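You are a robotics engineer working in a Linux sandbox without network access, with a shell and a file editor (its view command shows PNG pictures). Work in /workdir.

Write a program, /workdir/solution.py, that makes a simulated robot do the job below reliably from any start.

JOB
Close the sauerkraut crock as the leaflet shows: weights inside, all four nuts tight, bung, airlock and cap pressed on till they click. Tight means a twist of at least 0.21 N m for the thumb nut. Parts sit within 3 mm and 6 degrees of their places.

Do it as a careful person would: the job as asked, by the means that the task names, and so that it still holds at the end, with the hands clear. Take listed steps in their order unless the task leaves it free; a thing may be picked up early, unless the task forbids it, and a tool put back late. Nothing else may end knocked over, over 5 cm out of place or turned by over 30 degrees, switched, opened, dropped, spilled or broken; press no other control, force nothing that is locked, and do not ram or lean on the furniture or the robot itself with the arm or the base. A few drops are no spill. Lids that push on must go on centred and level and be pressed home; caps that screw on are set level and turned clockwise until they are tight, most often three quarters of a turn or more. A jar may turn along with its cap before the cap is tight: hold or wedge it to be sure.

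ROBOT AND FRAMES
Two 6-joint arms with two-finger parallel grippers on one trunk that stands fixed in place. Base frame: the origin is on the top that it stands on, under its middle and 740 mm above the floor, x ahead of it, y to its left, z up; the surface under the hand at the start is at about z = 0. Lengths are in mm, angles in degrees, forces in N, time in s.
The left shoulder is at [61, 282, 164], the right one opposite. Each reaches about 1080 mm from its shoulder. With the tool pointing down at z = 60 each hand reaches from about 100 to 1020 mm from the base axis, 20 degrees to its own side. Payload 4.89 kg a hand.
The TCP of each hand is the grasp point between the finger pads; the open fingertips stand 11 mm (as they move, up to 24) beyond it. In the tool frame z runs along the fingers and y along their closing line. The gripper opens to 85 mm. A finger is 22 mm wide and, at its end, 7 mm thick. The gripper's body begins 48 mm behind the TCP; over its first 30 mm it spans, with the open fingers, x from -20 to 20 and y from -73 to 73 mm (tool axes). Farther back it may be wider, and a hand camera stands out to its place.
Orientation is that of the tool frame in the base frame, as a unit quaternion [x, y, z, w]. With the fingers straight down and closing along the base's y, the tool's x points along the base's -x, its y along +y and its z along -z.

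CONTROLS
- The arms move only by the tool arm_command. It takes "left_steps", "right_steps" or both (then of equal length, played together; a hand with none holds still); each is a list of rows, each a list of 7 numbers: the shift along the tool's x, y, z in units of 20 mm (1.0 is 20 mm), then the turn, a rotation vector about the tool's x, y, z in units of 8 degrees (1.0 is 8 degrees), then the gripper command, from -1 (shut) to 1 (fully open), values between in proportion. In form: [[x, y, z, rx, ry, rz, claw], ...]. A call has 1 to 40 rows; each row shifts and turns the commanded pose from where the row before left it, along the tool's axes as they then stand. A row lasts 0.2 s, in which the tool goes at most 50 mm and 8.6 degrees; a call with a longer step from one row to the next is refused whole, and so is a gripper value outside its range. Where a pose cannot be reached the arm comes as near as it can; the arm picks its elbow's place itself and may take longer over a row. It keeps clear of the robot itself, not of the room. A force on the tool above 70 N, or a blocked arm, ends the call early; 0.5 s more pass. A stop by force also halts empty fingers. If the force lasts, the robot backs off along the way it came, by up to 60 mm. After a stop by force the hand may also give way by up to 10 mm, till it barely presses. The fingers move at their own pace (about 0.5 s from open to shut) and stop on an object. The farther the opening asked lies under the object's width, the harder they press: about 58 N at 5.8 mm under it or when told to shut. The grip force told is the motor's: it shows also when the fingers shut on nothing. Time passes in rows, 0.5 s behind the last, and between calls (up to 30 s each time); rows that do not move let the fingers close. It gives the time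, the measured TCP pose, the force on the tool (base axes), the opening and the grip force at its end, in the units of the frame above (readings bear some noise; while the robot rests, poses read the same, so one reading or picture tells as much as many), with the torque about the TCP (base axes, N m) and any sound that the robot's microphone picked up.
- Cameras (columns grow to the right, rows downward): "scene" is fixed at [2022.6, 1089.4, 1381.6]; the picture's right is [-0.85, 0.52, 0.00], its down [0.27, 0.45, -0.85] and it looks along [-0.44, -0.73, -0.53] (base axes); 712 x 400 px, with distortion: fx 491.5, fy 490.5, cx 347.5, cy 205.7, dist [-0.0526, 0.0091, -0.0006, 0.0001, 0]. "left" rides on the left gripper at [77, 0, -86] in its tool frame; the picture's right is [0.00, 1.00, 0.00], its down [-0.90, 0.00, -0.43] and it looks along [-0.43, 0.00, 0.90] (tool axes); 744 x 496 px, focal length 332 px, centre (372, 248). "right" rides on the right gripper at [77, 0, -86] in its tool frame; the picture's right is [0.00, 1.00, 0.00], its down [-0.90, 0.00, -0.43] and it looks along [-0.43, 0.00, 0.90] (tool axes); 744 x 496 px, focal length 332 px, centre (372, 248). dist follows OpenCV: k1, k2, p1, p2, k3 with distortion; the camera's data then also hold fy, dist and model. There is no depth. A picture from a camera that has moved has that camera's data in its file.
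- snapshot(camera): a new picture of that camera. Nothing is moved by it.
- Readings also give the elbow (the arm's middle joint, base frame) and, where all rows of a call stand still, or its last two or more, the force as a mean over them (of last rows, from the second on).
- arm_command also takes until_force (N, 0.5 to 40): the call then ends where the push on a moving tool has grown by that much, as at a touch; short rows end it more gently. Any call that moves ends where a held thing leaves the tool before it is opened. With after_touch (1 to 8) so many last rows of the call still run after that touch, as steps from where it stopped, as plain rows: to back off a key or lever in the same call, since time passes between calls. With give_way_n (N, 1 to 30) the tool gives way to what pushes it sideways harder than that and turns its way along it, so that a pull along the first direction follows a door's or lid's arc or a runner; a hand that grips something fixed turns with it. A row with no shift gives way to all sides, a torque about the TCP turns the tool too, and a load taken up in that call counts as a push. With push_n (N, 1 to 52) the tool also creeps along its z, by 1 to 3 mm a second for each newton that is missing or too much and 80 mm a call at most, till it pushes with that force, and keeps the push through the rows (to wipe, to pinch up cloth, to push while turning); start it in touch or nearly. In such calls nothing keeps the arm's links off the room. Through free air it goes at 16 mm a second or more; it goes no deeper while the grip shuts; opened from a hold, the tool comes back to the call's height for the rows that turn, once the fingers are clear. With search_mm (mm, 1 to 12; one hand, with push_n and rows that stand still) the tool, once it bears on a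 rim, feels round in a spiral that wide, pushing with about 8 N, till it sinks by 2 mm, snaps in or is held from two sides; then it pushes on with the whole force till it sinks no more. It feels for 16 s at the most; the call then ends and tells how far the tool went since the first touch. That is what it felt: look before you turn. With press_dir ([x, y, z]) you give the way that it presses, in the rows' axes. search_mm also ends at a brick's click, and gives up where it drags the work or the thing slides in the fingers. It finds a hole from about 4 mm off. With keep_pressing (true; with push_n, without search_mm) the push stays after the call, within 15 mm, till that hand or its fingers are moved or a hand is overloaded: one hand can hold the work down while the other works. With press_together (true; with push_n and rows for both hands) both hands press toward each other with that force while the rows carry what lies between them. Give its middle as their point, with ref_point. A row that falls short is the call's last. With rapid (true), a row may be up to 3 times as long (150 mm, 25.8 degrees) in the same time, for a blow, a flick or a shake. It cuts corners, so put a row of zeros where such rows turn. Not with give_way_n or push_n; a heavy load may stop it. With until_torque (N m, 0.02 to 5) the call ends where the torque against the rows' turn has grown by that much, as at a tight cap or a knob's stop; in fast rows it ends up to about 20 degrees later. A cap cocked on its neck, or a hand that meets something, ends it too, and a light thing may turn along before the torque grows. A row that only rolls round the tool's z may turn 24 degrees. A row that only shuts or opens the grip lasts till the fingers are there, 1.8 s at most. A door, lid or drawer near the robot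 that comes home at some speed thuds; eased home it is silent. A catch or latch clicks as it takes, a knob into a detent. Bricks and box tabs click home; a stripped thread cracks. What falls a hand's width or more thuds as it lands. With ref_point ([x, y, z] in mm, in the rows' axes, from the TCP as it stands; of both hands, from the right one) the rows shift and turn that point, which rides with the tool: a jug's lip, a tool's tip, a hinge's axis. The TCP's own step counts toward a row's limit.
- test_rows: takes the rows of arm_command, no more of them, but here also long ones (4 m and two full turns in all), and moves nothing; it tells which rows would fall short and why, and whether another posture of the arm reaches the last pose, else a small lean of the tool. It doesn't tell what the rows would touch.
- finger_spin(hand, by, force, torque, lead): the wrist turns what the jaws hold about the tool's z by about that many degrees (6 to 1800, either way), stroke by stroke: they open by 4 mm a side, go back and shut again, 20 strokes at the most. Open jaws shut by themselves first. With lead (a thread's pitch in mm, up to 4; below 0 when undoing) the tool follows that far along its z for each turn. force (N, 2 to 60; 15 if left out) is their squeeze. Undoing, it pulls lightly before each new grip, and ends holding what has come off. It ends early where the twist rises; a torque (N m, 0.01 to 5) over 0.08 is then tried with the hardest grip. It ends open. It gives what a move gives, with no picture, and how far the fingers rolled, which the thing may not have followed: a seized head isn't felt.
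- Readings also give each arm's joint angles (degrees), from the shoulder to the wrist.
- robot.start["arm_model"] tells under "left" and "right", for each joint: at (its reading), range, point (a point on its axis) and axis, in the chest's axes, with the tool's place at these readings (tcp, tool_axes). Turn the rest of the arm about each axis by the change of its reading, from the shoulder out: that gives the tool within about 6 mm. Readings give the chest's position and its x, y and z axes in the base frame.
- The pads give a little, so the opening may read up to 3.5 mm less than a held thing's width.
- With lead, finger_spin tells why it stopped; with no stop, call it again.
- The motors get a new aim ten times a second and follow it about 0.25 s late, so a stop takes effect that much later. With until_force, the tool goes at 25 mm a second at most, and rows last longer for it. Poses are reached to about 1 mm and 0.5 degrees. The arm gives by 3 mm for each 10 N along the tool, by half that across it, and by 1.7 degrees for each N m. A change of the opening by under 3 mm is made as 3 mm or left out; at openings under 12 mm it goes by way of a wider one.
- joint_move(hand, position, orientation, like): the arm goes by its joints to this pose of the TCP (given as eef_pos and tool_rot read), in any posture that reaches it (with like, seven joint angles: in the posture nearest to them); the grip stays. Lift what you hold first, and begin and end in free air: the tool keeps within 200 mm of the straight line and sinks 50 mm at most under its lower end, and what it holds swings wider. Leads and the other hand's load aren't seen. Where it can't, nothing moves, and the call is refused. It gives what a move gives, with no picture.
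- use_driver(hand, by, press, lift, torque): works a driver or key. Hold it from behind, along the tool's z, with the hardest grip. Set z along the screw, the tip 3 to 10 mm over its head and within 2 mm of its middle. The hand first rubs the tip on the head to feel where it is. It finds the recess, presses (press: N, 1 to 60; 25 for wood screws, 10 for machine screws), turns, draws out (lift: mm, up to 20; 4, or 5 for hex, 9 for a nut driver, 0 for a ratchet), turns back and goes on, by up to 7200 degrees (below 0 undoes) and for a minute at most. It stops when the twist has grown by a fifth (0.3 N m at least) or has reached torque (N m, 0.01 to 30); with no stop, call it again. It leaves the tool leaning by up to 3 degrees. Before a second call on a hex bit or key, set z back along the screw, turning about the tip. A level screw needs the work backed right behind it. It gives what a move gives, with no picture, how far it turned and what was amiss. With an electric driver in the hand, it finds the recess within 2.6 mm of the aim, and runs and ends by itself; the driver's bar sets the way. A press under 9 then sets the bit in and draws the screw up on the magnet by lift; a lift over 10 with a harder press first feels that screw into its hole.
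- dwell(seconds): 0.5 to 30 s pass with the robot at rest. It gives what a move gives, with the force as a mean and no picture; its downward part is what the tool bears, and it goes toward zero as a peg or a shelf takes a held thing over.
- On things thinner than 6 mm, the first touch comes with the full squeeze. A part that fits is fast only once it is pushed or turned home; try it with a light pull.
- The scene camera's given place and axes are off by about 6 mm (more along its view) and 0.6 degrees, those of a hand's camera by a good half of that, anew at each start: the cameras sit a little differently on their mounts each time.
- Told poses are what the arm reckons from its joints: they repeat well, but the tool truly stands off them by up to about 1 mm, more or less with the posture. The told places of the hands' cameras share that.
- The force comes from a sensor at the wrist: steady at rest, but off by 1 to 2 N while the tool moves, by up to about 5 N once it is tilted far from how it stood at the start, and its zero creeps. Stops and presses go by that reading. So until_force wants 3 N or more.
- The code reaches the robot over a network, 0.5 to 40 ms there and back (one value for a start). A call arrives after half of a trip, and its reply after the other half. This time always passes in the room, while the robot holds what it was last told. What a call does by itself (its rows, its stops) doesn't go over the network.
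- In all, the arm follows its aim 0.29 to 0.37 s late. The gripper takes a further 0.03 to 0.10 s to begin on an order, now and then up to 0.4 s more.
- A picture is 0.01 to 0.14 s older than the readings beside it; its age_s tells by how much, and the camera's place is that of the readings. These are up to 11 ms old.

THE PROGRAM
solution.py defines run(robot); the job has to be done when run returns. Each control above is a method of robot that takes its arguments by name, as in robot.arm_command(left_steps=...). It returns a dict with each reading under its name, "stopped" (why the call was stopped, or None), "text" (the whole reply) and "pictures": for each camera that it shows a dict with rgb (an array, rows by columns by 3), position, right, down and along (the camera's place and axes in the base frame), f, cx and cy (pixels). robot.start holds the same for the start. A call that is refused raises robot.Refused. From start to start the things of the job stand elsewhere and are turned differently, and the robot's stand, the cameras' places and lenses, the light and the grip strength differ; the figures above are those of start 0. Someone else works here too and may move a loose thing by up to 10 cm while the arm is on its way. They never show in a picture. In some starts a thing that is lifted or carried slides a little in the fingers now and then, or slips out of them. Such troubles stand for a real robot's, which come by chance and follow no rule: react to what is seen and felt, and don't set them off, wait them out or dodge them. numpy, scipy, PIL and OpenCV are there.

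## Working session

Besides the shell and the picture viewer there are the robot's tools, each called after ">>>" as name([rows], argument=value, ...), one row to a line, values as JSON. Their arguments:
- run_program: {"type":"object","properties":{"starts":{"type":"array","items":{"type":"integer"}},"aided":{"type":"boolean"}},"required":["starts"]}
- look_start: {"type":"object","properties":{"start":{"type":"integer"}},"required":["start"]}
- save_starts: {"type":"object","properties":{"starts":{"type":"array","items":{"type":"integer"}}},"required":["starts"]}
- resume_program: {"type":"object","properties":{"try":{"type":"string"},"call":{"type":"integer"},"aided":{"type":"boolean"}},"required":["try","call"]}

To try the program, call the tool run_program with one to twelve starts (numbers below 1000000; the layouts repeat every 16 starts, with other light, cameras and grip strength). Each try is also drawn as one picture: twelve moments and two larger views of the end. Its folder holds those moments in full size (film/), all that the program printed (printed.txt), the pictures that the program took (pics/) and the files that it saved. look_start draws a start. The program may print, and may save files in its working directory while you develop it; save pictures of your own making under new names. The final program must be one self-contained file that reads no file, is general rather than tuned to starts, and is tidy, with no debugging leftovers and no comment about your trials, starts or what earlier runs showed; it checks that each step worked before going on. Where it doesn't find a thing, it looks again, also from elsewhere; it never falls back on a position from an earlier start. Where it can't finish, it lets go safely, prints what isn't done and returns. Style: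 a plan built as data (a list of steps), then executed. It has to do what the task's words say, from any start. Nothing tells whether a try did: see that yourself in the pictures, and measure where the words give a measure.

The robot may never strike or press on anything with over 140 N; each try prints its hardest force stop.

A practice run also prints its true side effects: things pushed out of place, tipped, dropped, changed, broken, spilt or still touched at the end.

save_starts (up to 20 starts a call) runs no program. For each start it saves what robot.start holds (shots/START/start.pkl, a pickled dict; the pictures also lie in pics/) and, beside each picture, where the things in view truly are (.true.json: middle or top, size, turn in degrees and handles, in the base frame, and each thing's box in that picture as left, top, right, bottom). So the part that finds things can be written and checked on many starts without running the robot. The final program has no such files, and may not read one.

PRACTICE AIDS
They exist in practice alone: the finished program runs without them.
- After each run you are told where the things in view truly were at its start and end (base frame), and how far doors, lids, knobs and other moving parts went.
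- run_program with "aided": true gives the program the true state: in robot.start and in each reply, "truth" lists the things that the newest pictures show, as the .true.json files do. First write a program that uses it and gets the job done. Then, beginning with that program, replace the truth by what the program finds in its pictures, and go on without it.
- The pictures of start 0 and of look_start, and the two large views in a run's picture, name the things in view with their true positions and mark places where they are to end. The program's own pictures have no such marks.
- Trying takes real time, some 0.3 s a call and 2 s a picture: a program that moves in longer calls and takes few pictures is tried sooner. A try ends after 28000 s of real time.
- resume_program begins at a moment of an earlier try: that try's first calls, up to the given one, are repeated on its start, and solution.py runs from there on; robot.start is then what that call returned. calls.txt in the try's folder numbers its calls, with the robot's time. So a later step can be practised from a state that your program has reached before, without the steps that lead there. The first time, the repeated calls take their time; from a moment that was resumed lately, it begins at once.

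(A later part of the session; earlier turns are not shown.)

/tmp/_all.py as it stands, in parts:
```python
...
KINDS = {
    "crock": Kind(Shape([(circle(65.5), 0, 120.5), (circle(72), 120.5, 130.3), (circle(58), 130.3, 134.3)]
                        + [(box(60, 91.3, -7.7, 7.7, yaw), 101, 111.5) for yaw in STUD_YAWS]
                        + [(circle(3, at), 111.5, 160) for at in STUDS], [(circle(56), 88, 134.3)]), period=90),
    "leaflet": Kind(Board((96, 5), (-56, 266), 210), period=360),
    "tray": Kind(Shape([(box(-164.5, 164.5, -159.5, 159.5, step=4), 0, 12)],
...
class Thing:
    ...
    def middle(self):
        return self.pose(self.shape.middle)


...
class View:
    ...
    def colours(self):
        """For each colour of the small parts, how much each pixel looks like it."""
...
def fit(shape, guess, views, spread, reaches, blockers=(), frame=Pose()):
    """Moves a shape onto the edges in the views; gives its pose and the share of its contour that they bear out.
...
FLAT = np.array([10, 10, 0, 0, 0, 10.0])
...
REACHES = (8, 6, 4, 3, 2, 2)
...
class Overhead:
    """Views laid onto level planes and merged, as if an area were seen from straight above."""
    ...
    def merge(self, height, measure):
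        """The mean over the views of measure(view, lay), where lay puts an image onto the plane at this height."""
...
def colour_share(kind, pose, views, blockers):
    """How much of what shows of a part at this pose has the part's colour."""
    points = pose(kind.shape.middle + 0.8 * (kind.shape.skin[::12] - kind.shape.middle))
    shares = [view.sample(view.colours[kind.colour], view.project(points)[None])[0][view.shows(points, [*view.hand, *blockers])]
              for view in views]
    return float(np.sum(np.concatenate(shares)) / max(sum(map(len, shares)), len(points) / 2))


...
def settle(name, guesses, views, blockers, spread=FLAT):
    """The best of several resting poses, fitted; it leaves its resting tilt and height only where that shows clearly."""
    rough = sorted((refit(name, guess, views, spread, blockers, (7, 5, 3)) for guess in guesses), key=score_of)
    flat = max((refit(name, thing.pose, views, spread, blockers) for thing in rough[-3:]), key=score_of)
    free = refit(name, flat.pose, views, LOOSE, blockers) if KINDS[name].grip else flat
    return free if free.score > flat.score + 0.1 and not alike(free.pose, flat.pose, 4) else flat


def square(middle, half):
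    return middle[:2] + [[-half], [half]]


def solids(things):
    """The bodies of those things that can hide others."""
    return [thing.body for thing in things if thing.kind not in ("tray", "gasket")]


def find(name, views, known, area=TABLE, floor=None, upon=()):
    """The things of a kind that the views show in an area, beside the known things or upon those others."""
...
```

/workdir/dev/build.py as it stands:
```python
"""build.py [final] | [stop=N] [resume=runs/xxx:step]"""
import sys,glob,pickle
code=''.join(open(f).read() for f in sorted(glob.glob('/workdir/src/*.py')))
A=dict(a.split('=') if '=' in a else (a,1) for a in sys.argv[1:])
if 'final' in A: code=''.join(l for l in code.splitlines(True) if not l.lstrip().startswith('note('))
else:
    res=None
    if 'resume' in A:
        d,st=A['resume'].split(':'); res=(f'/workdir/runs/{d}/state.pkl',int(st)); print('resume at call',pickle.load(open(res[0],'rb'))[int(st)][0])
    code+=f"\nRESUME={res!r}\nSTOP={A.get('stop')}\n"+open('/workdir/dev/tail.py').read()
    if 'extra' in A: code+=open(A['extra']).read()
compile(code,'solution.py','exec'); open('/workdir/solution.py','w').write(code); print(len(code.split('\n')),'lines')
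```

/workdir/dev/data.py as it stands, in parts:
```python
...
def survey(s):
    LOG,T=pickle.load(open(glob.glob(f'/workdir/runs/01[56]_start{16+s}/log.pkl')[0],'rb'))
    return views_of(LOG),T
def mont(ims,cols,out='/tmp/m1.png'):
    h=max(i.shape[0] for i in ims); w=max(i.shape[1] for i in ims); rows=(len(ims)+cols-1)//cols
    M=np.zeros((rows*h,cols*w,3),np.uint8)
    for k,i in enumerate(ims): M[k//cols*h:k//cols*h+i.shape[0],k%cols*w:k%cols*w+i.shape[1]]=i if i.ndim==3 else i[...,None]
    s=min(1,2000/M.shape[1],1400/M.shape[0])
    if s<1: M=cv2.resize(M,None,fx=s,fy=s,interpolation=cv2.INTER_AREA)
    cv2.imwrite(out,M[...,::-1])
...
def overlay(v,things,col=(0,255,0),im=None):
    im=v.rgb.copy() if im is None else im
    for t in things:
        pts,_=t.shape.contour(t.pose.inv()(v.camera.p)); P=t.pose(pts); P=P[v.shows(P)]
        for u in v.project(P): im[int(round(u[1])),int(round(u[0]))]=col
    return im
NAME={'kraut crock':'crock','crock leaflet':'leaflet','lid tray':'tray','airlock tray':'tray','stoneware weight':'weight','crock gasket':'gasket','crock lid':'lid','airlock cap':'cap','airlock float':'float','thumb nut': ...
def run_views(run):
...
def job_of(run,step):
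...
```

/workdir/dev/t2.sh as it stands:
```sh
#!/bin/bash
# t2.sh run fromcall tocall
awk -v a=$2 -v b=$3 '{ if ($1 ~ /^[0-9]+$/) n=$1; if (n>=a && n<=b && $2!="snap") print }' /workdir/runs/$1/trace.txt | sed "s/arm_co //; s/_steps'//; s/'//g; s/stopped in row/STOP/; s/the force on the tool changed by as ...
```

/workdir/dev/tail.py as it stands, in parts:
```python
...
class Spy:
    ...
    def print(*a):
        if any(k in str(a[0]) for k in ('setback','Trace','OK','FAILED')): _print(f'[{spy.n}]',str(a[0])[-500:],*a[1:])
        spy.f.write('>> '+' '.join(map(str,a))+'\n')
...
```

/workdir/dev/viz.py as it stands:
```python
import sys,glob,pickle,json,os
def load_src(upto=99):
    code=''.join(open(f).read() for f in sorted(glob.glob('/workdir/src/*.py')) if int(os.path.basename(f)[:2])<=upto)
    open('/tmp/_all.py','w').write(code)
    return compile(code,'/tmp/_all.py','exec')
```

View /workdir/runs/020_start9/film.png

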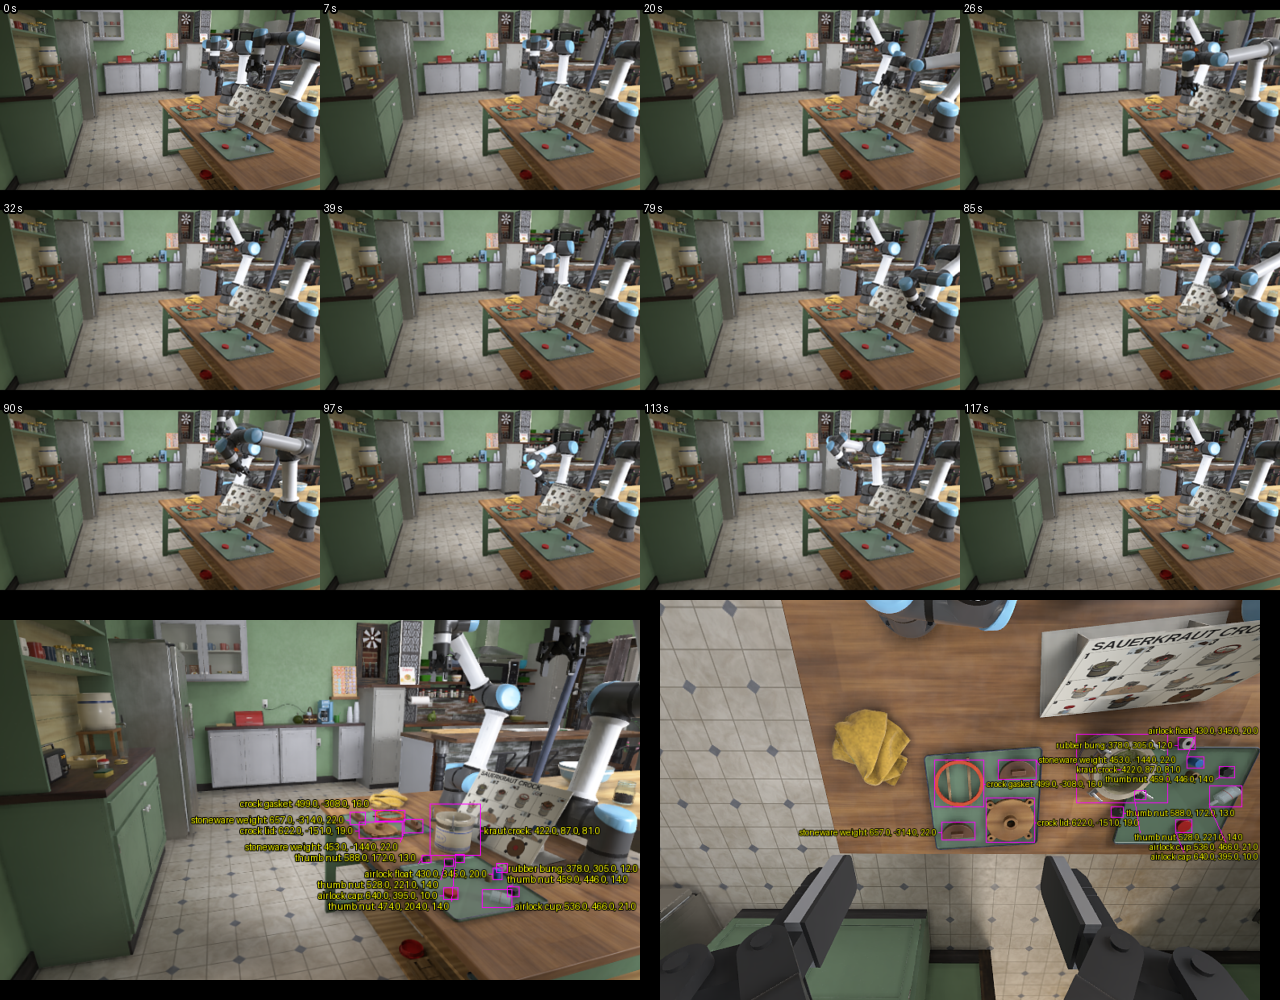

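```bash
cd /workdir/dev; export OMP_NUM_THREADS=1; python3 -W ignore - <<'E'
from data import *
import json
for s in range(16):
    T=survey(s)[1]; seen={}
    for f in glob.glob(f'/workdir/shots/{s}/pics/*.true.json'): T=T+json.load(open(f))['things']
    for t in T:
        if t['name'] not in NAME: seen[t['name']]=([int(v) for v in t['centre']],t.get('size'))
    print(s,seen)
E
```

```text
0 {}
1 {}
2 {}
3 {}
4 {}
5 {}
6 {}
7 {'yellow t-shirt': ([390, -452, 22], None)}
8 {}
9 {}
10 {}
11 {}
12 {}
13 {}
14 {}
15 {}
```

```bash
cd /workdir/dev; export OMP_NUM_THREADS=1; python3 -W ignore - <<'E'
from data import *
ims=[]
for s in range(16):
    V,T=survey(s); W=[v for v in V if v.tag not in('cal','near','leaflet')]
    B=[v for v in V if v.tag=='leaflet']
    o=Overhead(W+B,np.array([(100.,-800),(900,800)]),[])
    im=np.dstack([o.merge(0,lambda v,lay:lay(np.float32(v.rgb[...,c]))) for c in range(3)])
    im=np.uint8(im.clip(0,255))[::-1,::-1].copy(); cv2.putText(im,str(s),(10,40),0,1.3,(255,255,255),3); ims.append(cv2.resize(im,(480,240),interpolation=cv2.INTER_AREA))
mont(ims,4)
E
```

```text
(no output)
```

View /tmp/m1.png

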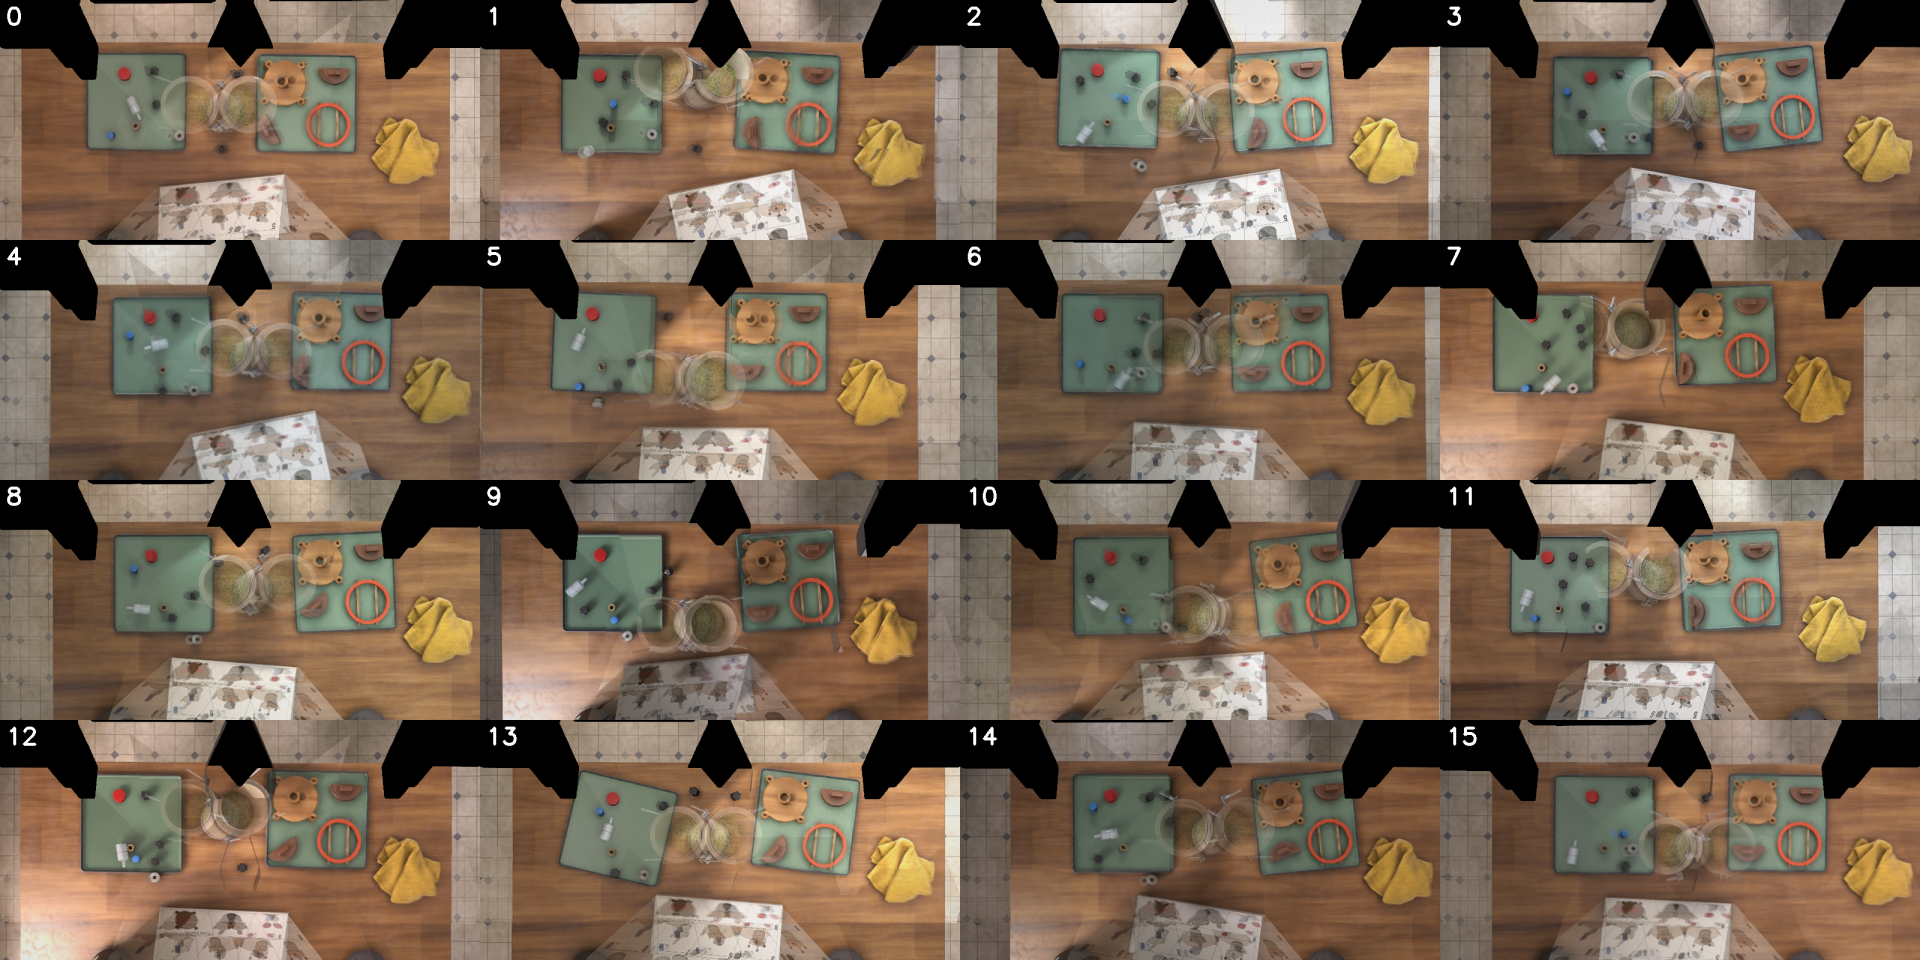

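```bash
cd /workdir; python3 dev/build.py; cp -r src src_v3
```

```text
1696 lines
```

>>> run_program(starts=[33,34,35,36,38,39,40,42,43,44,46,47], aided=true)

```text
start 33: the program ran to its end; ended at 2120 s after 745 calls; force stops 0; side effects: none; picture: runs/021_start33/film.png
truly, at the start (base frame, mm): kraut crock middle [600.0, 63.0, 81.0], turned 62.0 degrees; stoneware weight middle [455.0, -104.0, 22.0], turned 5.0 degrees; stoneware weight middle [640.0, -316.0, 22.0], turned 87.0 degrees; crock gasket middle [484.0, -290.0, 16.0], turned 87.0 degrees; crock lid middle [626.0, -150.0, 19.0], turned 87.0 degrees; airlock float middle [548.0, 349.0, 20.0], turned -5.0 degrees; thumb nut middle [404.0, 78.0, 10.0], turned -10.0 degrees; thumb nut middle [641.0, 310.0, 14.0], turned 106.0 degrees; thumb nut middle [549.0, 220.0, 14.0], turned -24.0 degrees; thumb nut middle [489.0, 383.0, 14.0], turned 50.0 degrees; rubber bung middle [451.0, 227.0, 16.0], turned -135.0 degrees; airlock cup middle [401.0, 425.0, 42.0], turned -106.0 degrees; airlock cap middle [641.0, 395.0, 10.0], turned 89.0 degrees; airlock tray middle [551.0, 356.0, 13.0], turned 89.0 degrees; crock leaflet middle [200.0, -53.0, 133.0], turned 102.0 degrees; lid tray middle [557.0, -222.0, 6.0], turned 87.0 degrees
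truly, at the end (base frame, mm): kraut crock middle [593.0, 70.0, 81.0], turned 58.0 degrees; crock gasket middle [592.0, 70.0, 133.0], turned 104.0 degrees; crock lid middle [594.0, 69.0, 152.0], turned 58.0 degrees; airlock float middle [593.0, 71.0, 211.0], turned -41.0 degrees; thumb nut middle [511.0, 51.0, 159.0], turned -16.0 degrees; thumb nut middle [575.0, 152.0, 159.0], turned 14.0 degrees; thumb nut middle [612.0, -12.0, 159.0], turned -145.0 degrees; thumb nut middle [675.0, 88.0, 159.0], turned -14.0 degrees; rubber bung middle [594.0, 69.0, 166.0], turned 155.0 degrees; airlock cup middle [594.0, 69.0, 195.0], turned -129.0 degrees; airlock cap middle [594.0, 69.0, 229.0], turned 29.0 degrees
[394]   setback: the bung slipped out of the fingers
[435]   setback: the bung sits badly in the fingers
[481]   setback: the bung sits badly in the fingers
[527]   setback: the bung sits badly in the fingers
[650]   setback: the fingers missed the float
[745] OK sim 2120 real 3665 calls 745

start 34: the program ran to its end; ended at 1721 s after 581 calls; force stops 0; side effects: none; picture: runs/021_start34/film.png
truly, at the start (base frame, mm): kraut crock middle [510.0, 16.0, 81.0], turned 9.0 degrees; stoneware weight middle [450.0, -192.0, 22.0], turned 166.0 degrees; stoneware weight middle [657.0, -347.0, 22.0], turned 94.0 degrees; crock gasket middle [498.0, -341.0, 16.0], turned 94.0 degrees; crock lid middle [622.0, -184.0, 19.0], turned 94.0 degrees; airlock float middle [567.0, 252.0, 20.0], turned 121.0 degrees; thumb nut middle [649.0, 89.0, 10.0], turned 102.0 degrees; thumb nut middle [638.0, 218.0, 14.0], turned -174.0 degrees; thumb nut middle [555.0, 169.0, 14.0], turned -163.0 degrees; thumb nut middle [630.0, 398.0, 14.0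], turned 3.0 degrees; rubber bung middle [353.0, 200.0, 12.0], turned -51.0 degrees; airlock cup middle [466.0, 376.0, 21.0], turned -37.0 degrees; airlock cap middle [665.0, 343.0, 10.0], turned 88.0 degrees; airlock tray middle [574.0, 306.0, 13.0], turned 88.0 degrees; lid tray middle [563.0, -264.0, 6.0], turned 94.0 degrees
truly, at the end (base frame, mm): kraut crock middle [510.0, 16.0, 81.0], turned 9.0 degrees; crock lid middle [509.0, 16.0, 152.0], turned 100.0 degrees; thumb nut middle [461.0, -52.0, 159.0], turned 84.0 degrees; thumb nut middle [578.0, -33.0, 159.0], turned 116.0 degrees; thumb nut middle [559.0, 84.0, 159.0], turned -105.0 degrees; thumb nut middle [441.0, 65.0, 159.0], turned -37.0 degrees; rubber bung middle [509.0, 16.0, 166.0], turned -54.0 degrees; airlock cup middle [509.0, 16.0, 195.0], turned 49.0 degrees; airlock cap middle [509.0, 16.0, 229.0], turned 25.0 degrees
[536]   setback: the cap is not home
[581] OK sim 1721 real 3116 calls 581

start 35: the program ran to its end; ended at 1686 s after 559 calls; force stops 0; side effects: none; picture: runs/021_start35/film.png
truly, at the start (base frame, mm): kraut crock middle [533.0, -10.0, 81.0], turned 95.0 degrees; stoneware weight middle [452.0, -209.0, 22.0], turned 96.0 degrees; stoneware weight middle [662.0, -372.0, 22.0], turned 96.0 degrees; crock gasket middle [503.0, -371.0, 16.0], turned 96.0 degrees; crock lid middle [621.0, -210.0, 19.0], turned 96.0 degrees; airlock float middle [583.0, 369.0, 20.0], turned -72.0 degrees; thumb nut middle [439.0, 105.0, 14.0], turned -167.0 degrees; thumb nut middle [412.0, -63.0, 10.0], turned -146.0 degrees; thumb nut middle [642.0, 201.0, 14.0], turned 146.0 degrees; thumb nut middle [515.0, 322.0, 14.0], turned -88.0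 degrees; rubber bung middle [438.0, 159.0, 16.0], turned 160.0 degrees; airlock cup middle [427.0, 267.0, 21.0], turned -135.0 degrees; airlock cap middle [633.0, 294.0, 10.0], turned 90.0 degrees; airlock tray middle [543.0, 255.0, 13.0], turned 90.0 degrees; lid tray middle [565.0, -292.0, 6.0], turned 96.0 degrees
truly, at the end (base frame, mm): kraut crock middle [533.0, -10.0, 81.0], turned 94.0 degrees; crock lid middle [532.0, -11.0, 152.0], turned 94.0 degrees; thumb nut middle [596.0, -65.0, 159.0], turned 142.0 degrees; thumb nut middle [469.0, 44.0, 159.0], turned 178.0 degrees; thumb nut middle [587.0, 53.0, 159.0], turned 131.0 degrees; thumb nut middle [478.0, -74.0, 159.0], turned -166.0 degrees; rubber bung middle [532.0, -11.0, 166.0], turned 150.0 degrees; airlock cup middle [532.0, -11.0, 195.0], turned 146.0 degrees; airlock cap middle [532.0, -11.0, 229.0], turned 64.0 degrees
[424]   setback: the cup is not where it was
[559] OK sim 1686 real 3019 calls 559

start 36: the program ran to its end; ended at 1995 s after 694 calls; force stops 0; side effects: none; picture: runs/021_start36/film.png
truly, at the start (base frame, mm): kraut crock middle [511.0, -37.0, 81.0], turned -2.0 degrees; stoneware weight middle [461.0, -204.0, 22.0], turned -4.0 degrees; stoneware weight middle [644.0, -432.0, 22.0], turned 89.0 degrees; crock gasket middle [487.0, -410.0, 16.0], turned 89.0 degrees; crock lid middle [625.0, -266.0, 19.0], turned 89.0 degrees; airlock float middle [581.0, 361.0, 20.0], turned -114.0 degrees; thumb nut middle [635.0, -13.0, 10.0], turned 18.0 degrees; thumb nut middle [640.0, 210.0, 14.0], turned 107.0 degrees; thumb nut middle [533.0, 118.0, 14.0], turned -6.0 degrees; thumb nut middle [403.0, 254.0, 15.0], turned 141.0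 degrees; rubber bung middle [405.0, 156.0, 16.0], turned -39.0 degrees; airlock cup middle [549.0, 278.0, 21.0], turned 106.0 degrees; airlock cap middle [640.0, 295.0, 10.0], turned 90.0 degrees; airlock tray middle [550.0, 255.0, 13.0], turned 90.0 degrees; lid tray middle [558.0, -340.0, 6.0], turned 89.0 degrees
truly, at the end (base frame, mm): kraut crock middle [510.0, -38.0, 81.0], turned -2.0 degrees; crock gasket middle [509.0, -38.0, 133.0], turned 135.0 degrees; crock lid middle [510.0, -38.0, 152.0], turned 88.0 degrees; thumb nut middle [572.0, 20.0, 159.0], turned -110.0 degrees; thumb nut middle [453.0, 24.0, 159.0], turned 37.0 degrees; thumb nut middle [449.0, -95.0, 159.0], turned 50.0 degrees; thumb nut middle [568.0, -99.0, 159.0], turned 162.0 degrees; rubber bung middle [510.0, -38.0, 166.0], turned -144.0 degrees; airlock cup middle [510.0, -38.0, 195.0], turned 145.0 degrees; airlock cap middle [510.0, -38.0, 229.0], turned 27.0 degrees
[397]   setback: the fingers missed the bung
[492]   setback: the cup does not go to its place
[543]   setback: the cup does not go to its place
[694] OK sim 1995 real 3519 calls 694

start 38: the program ran to its end; ended at 2096 s after 692 calls; force stops 0; side effects: none; picture: runs/021_start38/film.png
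truly, at the start (base frame, mm): kraut crock middle [521.0, 0.0, 81.0], turned 87.0 degrees; stoneware weight middle [454.0, -176.0, 22.0], turned 92.0 degrees; stoneware weight middle [650.0, -356.0, 22.0], turned 92.0 degrees; crock gasket middle [492.0, -342.0, 16.0], turned 92.0 degrees; crock lid middle [622.0, -191.0, 19.0], turned 92.0 degrees; airlock float middle [481.0, 397.0, 20.0], turned 43.0 degrees; thumb nut middle [642.0, 7.0, 10.0], turned -62.0 degrees; thumb nut middle [629.0, 193.0, 14.0], turned -45.0 degrees; thumb nut middle [515.0, 154.0, 14.0], turned 100.0 degrees; thumb nut middle [520.0, 221.0, 14.0], turned 52.0 degrees; rubber bung middle [451.0, 204.0, 16.0], turned 120.0 degrees; airlock cup middle [436.0, 257.0, 21.0], turned -23.0 degrees; airlock cap middle [639.0, 336.0, 10.0], turned 90.0 degrees; airlock tray middle [549.0, 297.0, 13.0], turned 90.0 degrees; lid tray middle [560.0, -268.0, 6.0], turned 92.0 degrees
truly, at the end (base frame, mm): kraut crock middle [520.0, 0.0, 81.0], turned 88.0 degrees; crock lid middle [519.0, 0.0, 152.0], turned 88.0 degrees; airlock float middle [483.0, 398.0, 20.0], turned 42.0 degrees; thumb nut middle [577.0, -61.0, 159.0], turned -116.0 degrees; thumb nut middle [462.0, 61.0, 159.0], turned -144.0 degrees; thumb nut middle [459.0, -57.0, 159.0], turned 126.0 degrees; thumb nut middle [581.0, 58.0, 159.0], turned 8.0 degrees; rubber bung middle [519.0, 0.0, 166.0], turned 136.0 degrees; airlock cup middle [519.0, 0.0, 195.0], turned -128.0 degrees; airlock cap middle [639.0, 336.0, 10.0], turned 90.0 degrees
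[171]   setback: the fingers missed the nut
[513]   setback: the float cannot reach its place as it is held
[556]   setback: the float cannot reach its place as it is held
[599]   setback: the float cannot reach its place as it is held
[642]   setback: the float cannot reach its place as it is held
[685]   setback: the float cannot reach its place as it is held
[692] FAILED sim 2096 real 3429 calls 692

start 39: the program ran to its end; ended at 1636 s after 533 calls; force stops 0; side effects: none; picture: runs/021_start39/film.png
truly, at the start (base frame, mm): kraut crock middle [565.0, 174.0, 81.0], turned 91.0 degrees; stoneware weight middle [465.0, -27.0, 22.0], turned 174.0 degrees; stoneware weight middle [665.0, -236.0, 22.0], turned 92.0 degrees; crock gasket middle [507.0, -223.0, 16.0], turned 92.0 degrees; crock lid middle [637.0, -72.0, 19.0], turned 92.0 degrees; airlock float middle [406.0, 494.0, 20.0], turned 25.0 degrees; thumb nut middle [596.0, 323.0, 14.0], turned -93.0 degrees; thumb nut middle [645.0, 367.0, 14.0], turned 17.0 degrees; thumb nut middle [543.0, 318.0, 14.0], turned -19.0 degrees; thumb nut middle [544.0, 434.0, 14.0], turned 19.0 degrees; rubber bung middle [405.0, 345.0, 16.0], turned -80.0 degrees; airlock cup middle [413.0, 422.0, 21.0], turned 132.0 degrees; airlock cap middle [641.0, 484.0, 10.0], turned 89.0 degrees; lid tray middle [575.0, -149.0, 6.0], turned 92.0 degrees; crock leaflet middle [182.0, 40.0, 133.0], turned 83.0 degrees
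truly, at the end (base frame, mm): kraut crock middle [564.0, 171.0, 81.0], turned 90.0 degrees; crock gasket middle [564.0, 171.0, 133.0], turned 103.0 degrees; crock lid middle [565.0, 171.0, 152.0], turned 90.0 degrees; airlock float middle [565.0, 171.0, 211.0], turned -81.0 degrees; thumb nut middle [505.0, 231.0, 159.0], turned 170.0 degrees; thumb nut middle [505.0, 112.0, 159.0], turned 131.0 degrees; thumb nut middle [623.0, 112.0, 159.0], turned 15.0 degrees; thumb nut middle [624.0, 230.0, 159.0], turned -115.0 degrees; rubber bung middle [565.0, 171.0, 166.0], turned -167.0 degrees; airlock cup middle [565.0, 171.0, 195.0], turned 155.0 degrees; airlock cap middle [565.0, 171.0, 229.0], turned 59.0 degrees
[533] OK sim 1636 real 2922 calls 533

start 40: the program ran to its end; ended at 1911 s after 664 calls; force stops 0; side effects: none; picture: runs/021_start40/film.png
truly, at the start (base frame, mm): kraut crock middle [525.0, -43.0, 81.0], turned 79.0 degrees; stoneware weight middle [471.0, -257.0, 22.0], turned 130.0 degrees; stoneware weight middle [647.0, -432.0, 22.0], turned 93.0 degrees; crock gasket middle [489.0, -421.0, 16.0], turned 93.0 degrees; crock lid middle [617.0, -268.0, 19.0], turned 93.0 degrees; airlock float middle [593.0, 351.0, 20.0], turned -12.0 degrees; thumb nut middle [510.0, 156.0, 14.0], turned -54.0 degrees; thumb nut middle [615.0, 78.0, 12.0], turned -113.0 degrees; thumb nut middle [654.0, -76.0, 10.0], turned 67.0 degrees; thumb nut middle [438.0, 226.0, 14.0], turned -86.0 degrees; rubber bung middle [368.0, 148.0, 12.0], turned 32.0 degrees; airlock cup middle [467.0, 337.0, 21.0], turned 44.0 degrees; airlock cap middle [640.0, 295.0, 10.0], turned 90.0 degrees; airlock tray middle [550.0, 255.0, 13.0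], turned 90.0 degrees; lid tray middle [555.0, -346.0, 6.0], turned 93.0 degrees
truly, at the end (base frame, mm): kraut crock middle [521.0, -51.0, 81.0], turned 74.0 degrees; crock gasket middle [521.0, -51.0, 133.0], turned 130.0 degrees; crock lid middle [522.0, -52.0, 152.0], turned 74.0 degrees; thumb nut middle [480.0, 22.0, 159.0], turned -151.0 degrees; thumb nut middle [595.0, -10.0, 159.0], turned -74.0 degrees; thumb nut middle [563.0, -124.0, 159.0], turned -62.0 degrees; thumb nut middle [448.0, -92.0, 159.0], turned -174.0 degrees; rubber bung middle [522.0, -52.0, 166.0], turned -10.0 degrees; airlock cup middle [522.0, -52.0, 195.0], turned 125.0 degrees; airlock cap middle [522.0, -52.0, 229.0], turned 31.0 degrees
[477]   setback: the float cannot reach its place as it is held
[521]   setback: the float cannot reach its place as it is held
[564]   setback: the float cannot reach its place as it is held
[664] OK sim 1911 real 3381 calls 664

start 42: the program ran to its end; ended at 1716 s after 582 calls; force stops 0; side effects: none; picture: runs/021_start42/film.png
truly, at the start (base frame, mm): kraut crock middle [446.0, -52.0, 81.0], turned -168.0 degrees; stoneware weight middle [437.0, -283.0, 22.0], turned 6.0 degrees; stoneware weight middle [647.0, -429.0, 22.0], turned 97.0 degrees; crock gasket middle [488.0, -429.0, 16.0], turned 97.0 degrees; crock lid middle [605.0, -268.0, 19.0], turned 97.0 degrees; airlock float middle [437.0, 238.0, 20.0], turned -176.0 degrees; thumb nut middle [503.0, 116.0, 14.0], turned -163.0 degrees; thumb nut middle [412.0, 65.0, 10.0], turned -97.0 degrees; thumb nut middle [631.0, 191.0, 14.0], turned -2.0 degrees; thumb nut middle [574.0, 364.0, 14.0], turned 90.0 degrees; rubber bung middle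 [416.0, 122.0, 16.0], turned -83.0 degrees; airlock cup middle [498.0, 341.0, 21.0], turned 47.0 degrees; airlock cap middle [640.0, 295.0, 10.0], turned 90.0 degrees; airlock tray middle [550.0, 255.0, 13.0], turned 90.0 degrees; lid tray middle [549.0, -349.0, 6.0], turned 97.0 degrees; crock leaflet middle [214.0, -18.0, 133.0], turned 94.0 degrees
truly, at the end (base frame, mm): kraut crock middle [446.0, -52.0, 81.0], turned -169.0 degrees; crock gasket middle [445.0, -51.0, 133.0], turned 142.0 degrees; crock lid middle [445.0, -51.0, 152.0], turned 101.0 degrees; thumb nut middle [399.0, -122.0, 159.0], turned -154.0 degrees; thumb nut middle [515.0, -99.0, 159.0], turned -79.0 degrees; thumb nut middle [376.0, -5.0, 159.0], turned -65.0 degrees; thumb nut middle [492.0, 18.0, 159.0], turned 67.0 degrees; rubber bung middle [445.0, -51.0, 166.0], turned -86.0 degrees; airlock cup middle [445.0, -51.0, 195.0], turned -107.0 degrees; airlock cap middle [445.0, -51.0, 229.0], turned 57.0 degrees
[401]   setback: the bung sits badly in the fingers
[582] OK sim 1716 real 3172 calls 582

start 43: the program ran to its end; ended at 1671 s after 563 calls; force stops 0; side effects: none; picture: runs/021_start43/film.png
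truly, at the start (base frame, mm): kraut crock middle [561.0, 119.0, 81.0], turned 27.0 degrees; stoneware weight middle [459.0, -59.0, 22.0], turned -177.0 degrees; stoneware weight middle [654.0, -253.0, 22.0], turned 93.0 degrees; crock gasket middle [496.0, -243.0, 16.0], turned 93.0 degrees; crock lid middle [624.0, -89.0, 19.0], turned 93.0 degrees; airlock float middle [438.0, 481.0, 20.0], turned -71.0 degrees; thumb nut middle [621.0, 305.0, 14.0], turned -81.0 degrees; thumb nut middle [640.0, 360.0, 14.0], turned 107.0 degrees; thumb nut middle [479.0, 318.0, 14.0], turned -6.0 degrees; thumb nut middle [551.0, 392.0, 14.0], turned -73.0 degrees; rubber bung middle [411.0, 269.0, 16.0], turned -159.0 degrees; airlock cup middle [494.0, 512.0, 21.0], turned 168.0 degrees; airlock cap middle [640.0, 445.0, 10.0], turned 90.0 degrees; crock leaflet middle [200.0, 97.0, 133.0], turned 89.0 degrees; airlock tray middle [550.0, 405.0, 13.0], turned 90.0 degrees; lid tray middle [562.0, -167.0, 6.0], turned 93.0 degrees
truly, at the end (base frame, mm): kraut crock middle [560.0, 119.0, 81.0], turned 28.0 degrees; crock gasket middle [560.0, 120.0, 133.0], turned 130.0 degrees; crock lid middle [559.0, 120.0, 152.0], turned 118.0 degrees; airlock float middle [559.0, 119.0, 211.0], turned -135.0 degrees; thumb nut middle [535.0, 39.0, 159.0], turned -165.0 degrees; thumb nut middle [480.0, 144.0, 159.0], turned 59.0 degrees; thumb nut middle [640.0, 95.0, 159.0], turned -51.0 degrees; thumb nut middle [584.0, 199.0, 159.0], turned -144.0 degrees; rubber bung middle [559.0, 120.0, 166.0], turned -146.0 degrees; airlock cup middle [559.0, 120.0, 195.0], turned 161.0 degrees; airlock cap middle [559.0, 120.0, 229.0], turned 44.0 degrees
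[563] OK sim 1672 real 3013 calls 563

start 44: the program ran to its end; ended at 1800 s after 631 calls; force stops 0; side effects: none; picture: runs/021_start44/film.png
truly, at the start (base frame, mm): kraut crock middle [567.0, 60.0, 81.0], turned 30.0 degrees; stoneware weight middle [460.0, -152.0, 22.0], turned 127.0 degrees; stoneware weight middle [652.0, -349.0, 22.0], turned 88.0 degrees; crock gasket middle [495.0, -326.0, 16.0], turned 88.0 degrees; crock lid middle [634.0, -183.0, 19.0], turned 88.0 degrees; airlock float middle [435.0, 336.0, 20.0], turned 66.0 degrees; thumb nut middle [482.0, 263.0, 14.0], turned -135.0 degrees; thumb nut middle [640.0, 310.0, 14.0], turned 107.0 degrees; thumb nut middle [408.0, -9.0, 10.0], turned 4.0 degrees; thumb nut middle [426.0, 277.0, 14.0], turned 59.0 degrees; rubber bung middle [376.0, 277.0, 12.0], turned -95.0 degrees; airlock cup middle [444.0, 381.0, 21.0], turned -165.0 degrees; airlock cap middle [640.0, 395.0, 10.0], turned 90.0 degrees; airlock tray middle [550.0, 355.0, 13.0], turned 90.0 degrees; lid tray middle [567.0, -256.0, 6.0], turned 88.0 degrees; crock leaflet middle [171.0, 55.0, 133.0], turned 88.0 degrees
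truly, at the end (base frame, mm): kraut crock middle [565.0, 61.0, 81.0], turned 30.0 degrees; crock gasket middle [565.0, 61.0, 133.0], turned 142.0 degrees; crock lid middle [565.0, 61.0, 152.0], turned 120.0 degrees; thumb nut middle [543.0, -20.0, 159.0], turned -156.0 degrees; thumb nut middle [484.0, 83.0, 159.0], turned 61.0 degrees; thumb nut middle [587.0, 142.0, 159.0], turned -17.0 degrees; thumb nut middle [646.0, 39.0, 159.0], turned 16.0 degrees; rubber bung middle [565.0, 61.0, 166.0], turned -170.0 degrees; airlock cup middle [565.0, 61.0, 195.0], turned 152.0 degrees; airlock cap middle [565.0, 61.0, 229.0], turned 45.0 degrees
[401]   setback: the bung slipped out of the fingers
[522]   setback: the float cannot reach its place as it is held
[631] OK sim 1800 real 3107 calls 631

start 46: the program ran to its end; ended at 1667 s after 568 calls; force stops 0; side effects: none; picture: runs/021_start46/film.png
truly, at the start (base frame, mm): kraut crock middle [515.0, -35.0, 81.0], turned -110.0 degrees; stoneware weight middle [467.0, -276.0, 22.0], turned -69.0 degrees; stoneware weight middle [653.0, -431.0, 22.0], turned 96.0 degrees; crock gasket middle [495.0, -429.0, 16.0], turned 96.0 degrees; crock lid middle [614.0, -269.0, 19.0], turned 96.0 degrees; airlock float middle [598.0, 351.0, 20.0], turned 129.0 degrees; thumb nut middle [639.0, 109.0, 14.0], turned 30.0 degrees; thumb nut middle [633.0, 171.0, 14.0], turned 36.0 degrees; thumb nut middle [554.0, 108.0, 14.0], turned 23.0 degrees; thumb nut middle [433.0, 336.0, 14.0], turned -155.0 degrees; rubber bung middle [367.0, 165.0, 12.0], turned -174.0 degrees; airlock cup middle [512.0, 313.0, 21.0], turned 94.0 degrees; airlock cap middle [640.0, 295.0, 10.0], turned 90.0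 degrees; airlock tray middle [550.0, 255.0, 13.0], turned 90.0 degrees; lid tray middle [557.0, -350.0, 6.0], turned 96.0 degrees
truly, at the end (base frame, mm): kraut crock middle [514.0, -35.0, 81.0], turned -110.0 degrees; crock gasket middle [516.0, -35.0, 133.0], turned 142.0 degrees; crock lid middle [514.0, -35.0, 152.0], turned 160.0 degrees; airlock float middle [512.0, -33.0, 211.0], turned 74.0 degrees; thumb nut middle [479.0, 42.0, 159.0], turned 63.0 degrees; thumb nut middle [438.0, -70.0, 159.0], turned -5.0 degrees; thumb nut middle [590.0, 1.0, 159.0], turned -20.0 degrees; thumb nut middle [550.0, -111.0, 159.0], turned 90.0 degrees; rubber bung middle [514.0, -35.0, 166.0], turned 135.0 degrees; airlock cup middle [514.0, -35.0, 195.0], turned 140.0 degrees; airlock cap middle [514.0, -35.0, 229.0], turned 57.0 degrees
[389]   setback: the fingers missed the bung
[568] OK sim 1666 real 3115 calls 568

start 47: the program ran to its end; ended at 1753 s after 547 calls; force stops 0; side effects: none; picture: runs/021_start47/film.png
truly, at the start (base frame, mm): kraut crock middle [471.0, -36.0, 81.0], turned 61.0 degrees; stoneware weight middle [457.0, -225.0, 22.0], turned 89.0 degrees; stoneware weight middle [645.0, -413.0, 22.0], turned 89.0 degrees; crock gasket middle [487.0, -393.0, 16.0], turned 89.0 degrees; crock lid middle [625.0, -248.0, 19.0], turned 89.0 degrees; airlock float middle [518.0, 193.0, 20.0], turned 11.0 degrees; thumb nut middle [637.0, -76.0, 10.0], turned 0.0 degrees; thumb nut middle [654.0, 158.0, 14.0], turned -20.0 degrees; thumb nut middle [522.0, 102.0, 15.0], turned -57.0 degrees; thumb nut middle [416.0, 186.0, 14.0], turned 73.0 degrees; rubber bung middle [470.0, 165.0, 16.0], turned 90.0 degrees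; airlock cup middle [459.0, 353.0, 21.0], turned -27.0 degrees; airlock cap middle [640.0, 295.0, 10.0], turned 90.0 degrees; lid tray middle [558.0, -322.0, 6.0], turned 89.0 degrees; airlock tray middle [550.0, 255.0, 13.0], turned 90.0 degrees; crock leaflet middle [204.0, 45.0, 133.0], turned 87.0 degrees
truly, at the end (base frame, mm): kraut crock middle [470.0, -36.0, 81.0], turned 61.0 degrees; crock gasket middle [470.0, -36.0, 133.0], turned 115.0 degrees; crock lid middle [470.0, -36.0, 152.0], turned 151.0 degrees; airlock float middle [518.0, 193.0, 20.0], turned 11.0 degrees; thumb nut middle [551.0, -13.0, 159.0], turned -28.0 degrees; thumb nut middle [390.0, -59.0, 159.0], turned -76.0 degrees; thumb nut middle [447.0, 45.0, 159.0], turned -160.0 degrees; thumb nut middle [493.0, -116.0, 159.0], turned -16.0 degrees; rubber bung middle [470.0, -36.0, 166.0], turned 29.0 degrees; airlock cup middle [459.0, 351.0, 21.0], turned -102.0 degrees; airlock cap middle [640.0, 295.0, 10.0], turned 90.0 degrees
[429]   setback: the cup is not where it was
[458]   setback: the cup is not where it was
[487]   setback: the cup is not where it was
[516]   setback: the cup is not where it was
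[545]   setback: the cup is not where it was
[547] FAILED sim 1753 real 3021 calls 547
```

```bash
cd /workdir; ls runs | tail -3; diff -rq src src_v3; echo == 38; dev/t2.sh 021_start38 500 514 130 | grep -v "T thumb\|T crock\|T kraut"; echo == 47; dev/t2.sh 021_start47 422 460 130 | grep ">>\|T airlock cup"; grep "S cup" runs/021_start47/trace.txt runs/021_start35/trace.txt; echo == 35; dev/t2.sh 021_start35 416 460 130 | grep ">>\|T airlock cup" | head -12
```

```text
021_start44
021_start46
021_start47
== 38
500 {right: 15} p=[521.8,-11.0,289.3] w=85.1 g=0.0 [0.0,0.2,0.8] 
>>   track lid [-0.2  0.  -0.1] (0.59) 1
>>   cup: off by [-0.1 -0.4 -0.4],tilt 0.0,turn 0.0 (0.59)
>>   it clicked home
==== step 13 at call 501
>> put the float in the cup
>>   costs [1.4]
502 {right: 16} p=[292.2,-310.4,651.7] w=85.1 g=0.0 [-0.8,0.3,1.0] 
503 {left: 13} p=[479.3,397.1,266.4] w=85.1 g=0.1 [-0.3,0.5,1.1] 
505 {left: 30,uf: 8} p=[481.5,397.4,122.6] w=85.1 g=0.0 [-0.2,-0.3,0.8] 
>>   recognised (array([481.6,397.2,  4. ]),6.078090322818284e-07,0.7890888579752195)
507 {left: 1} p=[481.7,397.3,120.7] w=85.1 g=0.1 [0.1,-0.5,1.1] 
508 {left: 1} p=[481.7,397.3,120.7] w=32.0 g=0.1 [0.1,-0.3,1.3] 
509 {left: 18,uf: 5} p=[481.9,397.1,50.3] w=32.0 g=0.1 [0.3,0.5,0.3] 
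510 {left: 1} p=[481.8,397.1,50.7] w=21.6 g=53.0 [-0.5,0.6,1.1] 
>>   gripped [-0.2  0.1 -0.  -0.  -0.   0.6] (0.63)
512 {left: 5,uf: 20} p=[481.9,397.1,71.6] w=21.6 g=53.3 [-0.2,0.5,-0.2] 
      T airlock float [481.0,397.0,40.0] yaw 43.0 tilt 0 z [25.0,56.0]
513 {left: 5} p=[481.4,397.9,121.1] w=21.6 g=52.8 [0.0,1.0,0.4] 
      T airlock float [480.0,398.0,90.0] yaw 43.0 tilt 0 z [74.0,106.0]
>>   setback: the float cannot reach its place as it is held
514 {left: 10} p=[481.2,397.6,305.0] w=21.6 g=53.2 [0.0,1.2,0.1] 
      T airlock float [480.0,397.0,274.0] yaw 43.0 tilt 0 z [258.0,290.0]
== 47
>>   track lid [ 0.1  0.1 -0. ] (0.63) 1
>>   bung: off by [ 0.1 -0.1  0.5],tilt 0.0,turn 0.0 (0.81)
>>   it clicked home
>> press the airlock cup into the bung
>>   costs [12.0]
>>   recognised (array([590.5,334. , 20.8]),89.99999952883647,0.19468096840059246)
>>   setback: the cup is not where it was
>>   leaflet [204.8  45.7  -0. ] -2.6 (0.76)
>>   cup: off by [ -18.7  388.4 -185.5],tilt 90.0,turn 0.0 (0.56)
>>   costs [12.1]
>>   recognised (array([592.8,334.8, 20.8]),89.99999997896286,0.21940940061076586)
>>   setback: the cup is not where it was
runs/021_start47/trace.txt:   S cup [459.8 353.   20.8] yaw -4 tilt 90 0.54
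runs/021_start35/trace.txt:   S cup [426.  266.6  20.8] yaw -138 tilt 90 0.55
== 35
>>   track lid [ 0.2 -0.1  0.2] (0.50) 1
>>   bung: off by [ 0.2 -0.1  0.1],tilt 0.0,turn 0.0 (0.69)
>>   it clicked home
>> press the airlock cup into the bung
>>   costs [15.5]
      T airlock cup [475.0,312.0,21.0] yaw -52.0 tilt 90 z [2.0,40.0]
>>   recognised (array([256.2,141.2, 16.8]),89.99999985352794,0.15549727201659508)
>>   setback: the cup is not where it was
>>   leaflet [224.3 -26.4  -0. ] -6.3 (0.78)
>>   cup: off by [ -49.9  326.5 -185.5],tilt 90.0,turn 0.0 (0.53)
>>   costs [10.8]
>>   recognised (array([444.1,287.7, 20.8]),90.00000056919855,0.49605013248483665)
```

```bash
cd /workdir/dev; export OMP_NUM_THREADS=1; cat > t_47.py <<'E'
from data import *
R=run_views('021_start47'); job=job_of('021_start47',12); cup=[t for t in job.others if t.kind=='cup'][0]
K=[k for k in R if 423<k<=429]; print(K); V=[R[k]() for k in K]
known=[t for t in job.stack+job.others if t is not cup]
print([(t.middle.round(),round(t.score,2)) for t in find('cup',V,known,square(cup.middle,140))])
t=settle('cup',[cup.pose],V,solids(known)); print(t.middle,t.score,fit(cup.shape,cup.pose,V,FLAT,REACHES)[1],colour_share(KINDS['cup'],t.pose,V,[]))
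ims=[]
for v in V: ims+= [overlay(v,[t]),np.uint8(255*v.colours['pale'])]
mont([cv2.resize(i,None,fx=.7,fy=.7,interpolation=cv2.INTER_AREA) for i in ims],2)
E
python3 -W ignore t_47.py
```

```text
[424, 427, 429]
[(array([591., 381.,  21.]), 0.19), (array([421., 384.,  21.]), 0.16), (array([524., 385.,  51.]), 0.11), (array([391., 379.,  51.]), 0.12)]
[450.  352.4  20.8] 0.3942500124133665 0.39492219977409687 0.665061891078949
```

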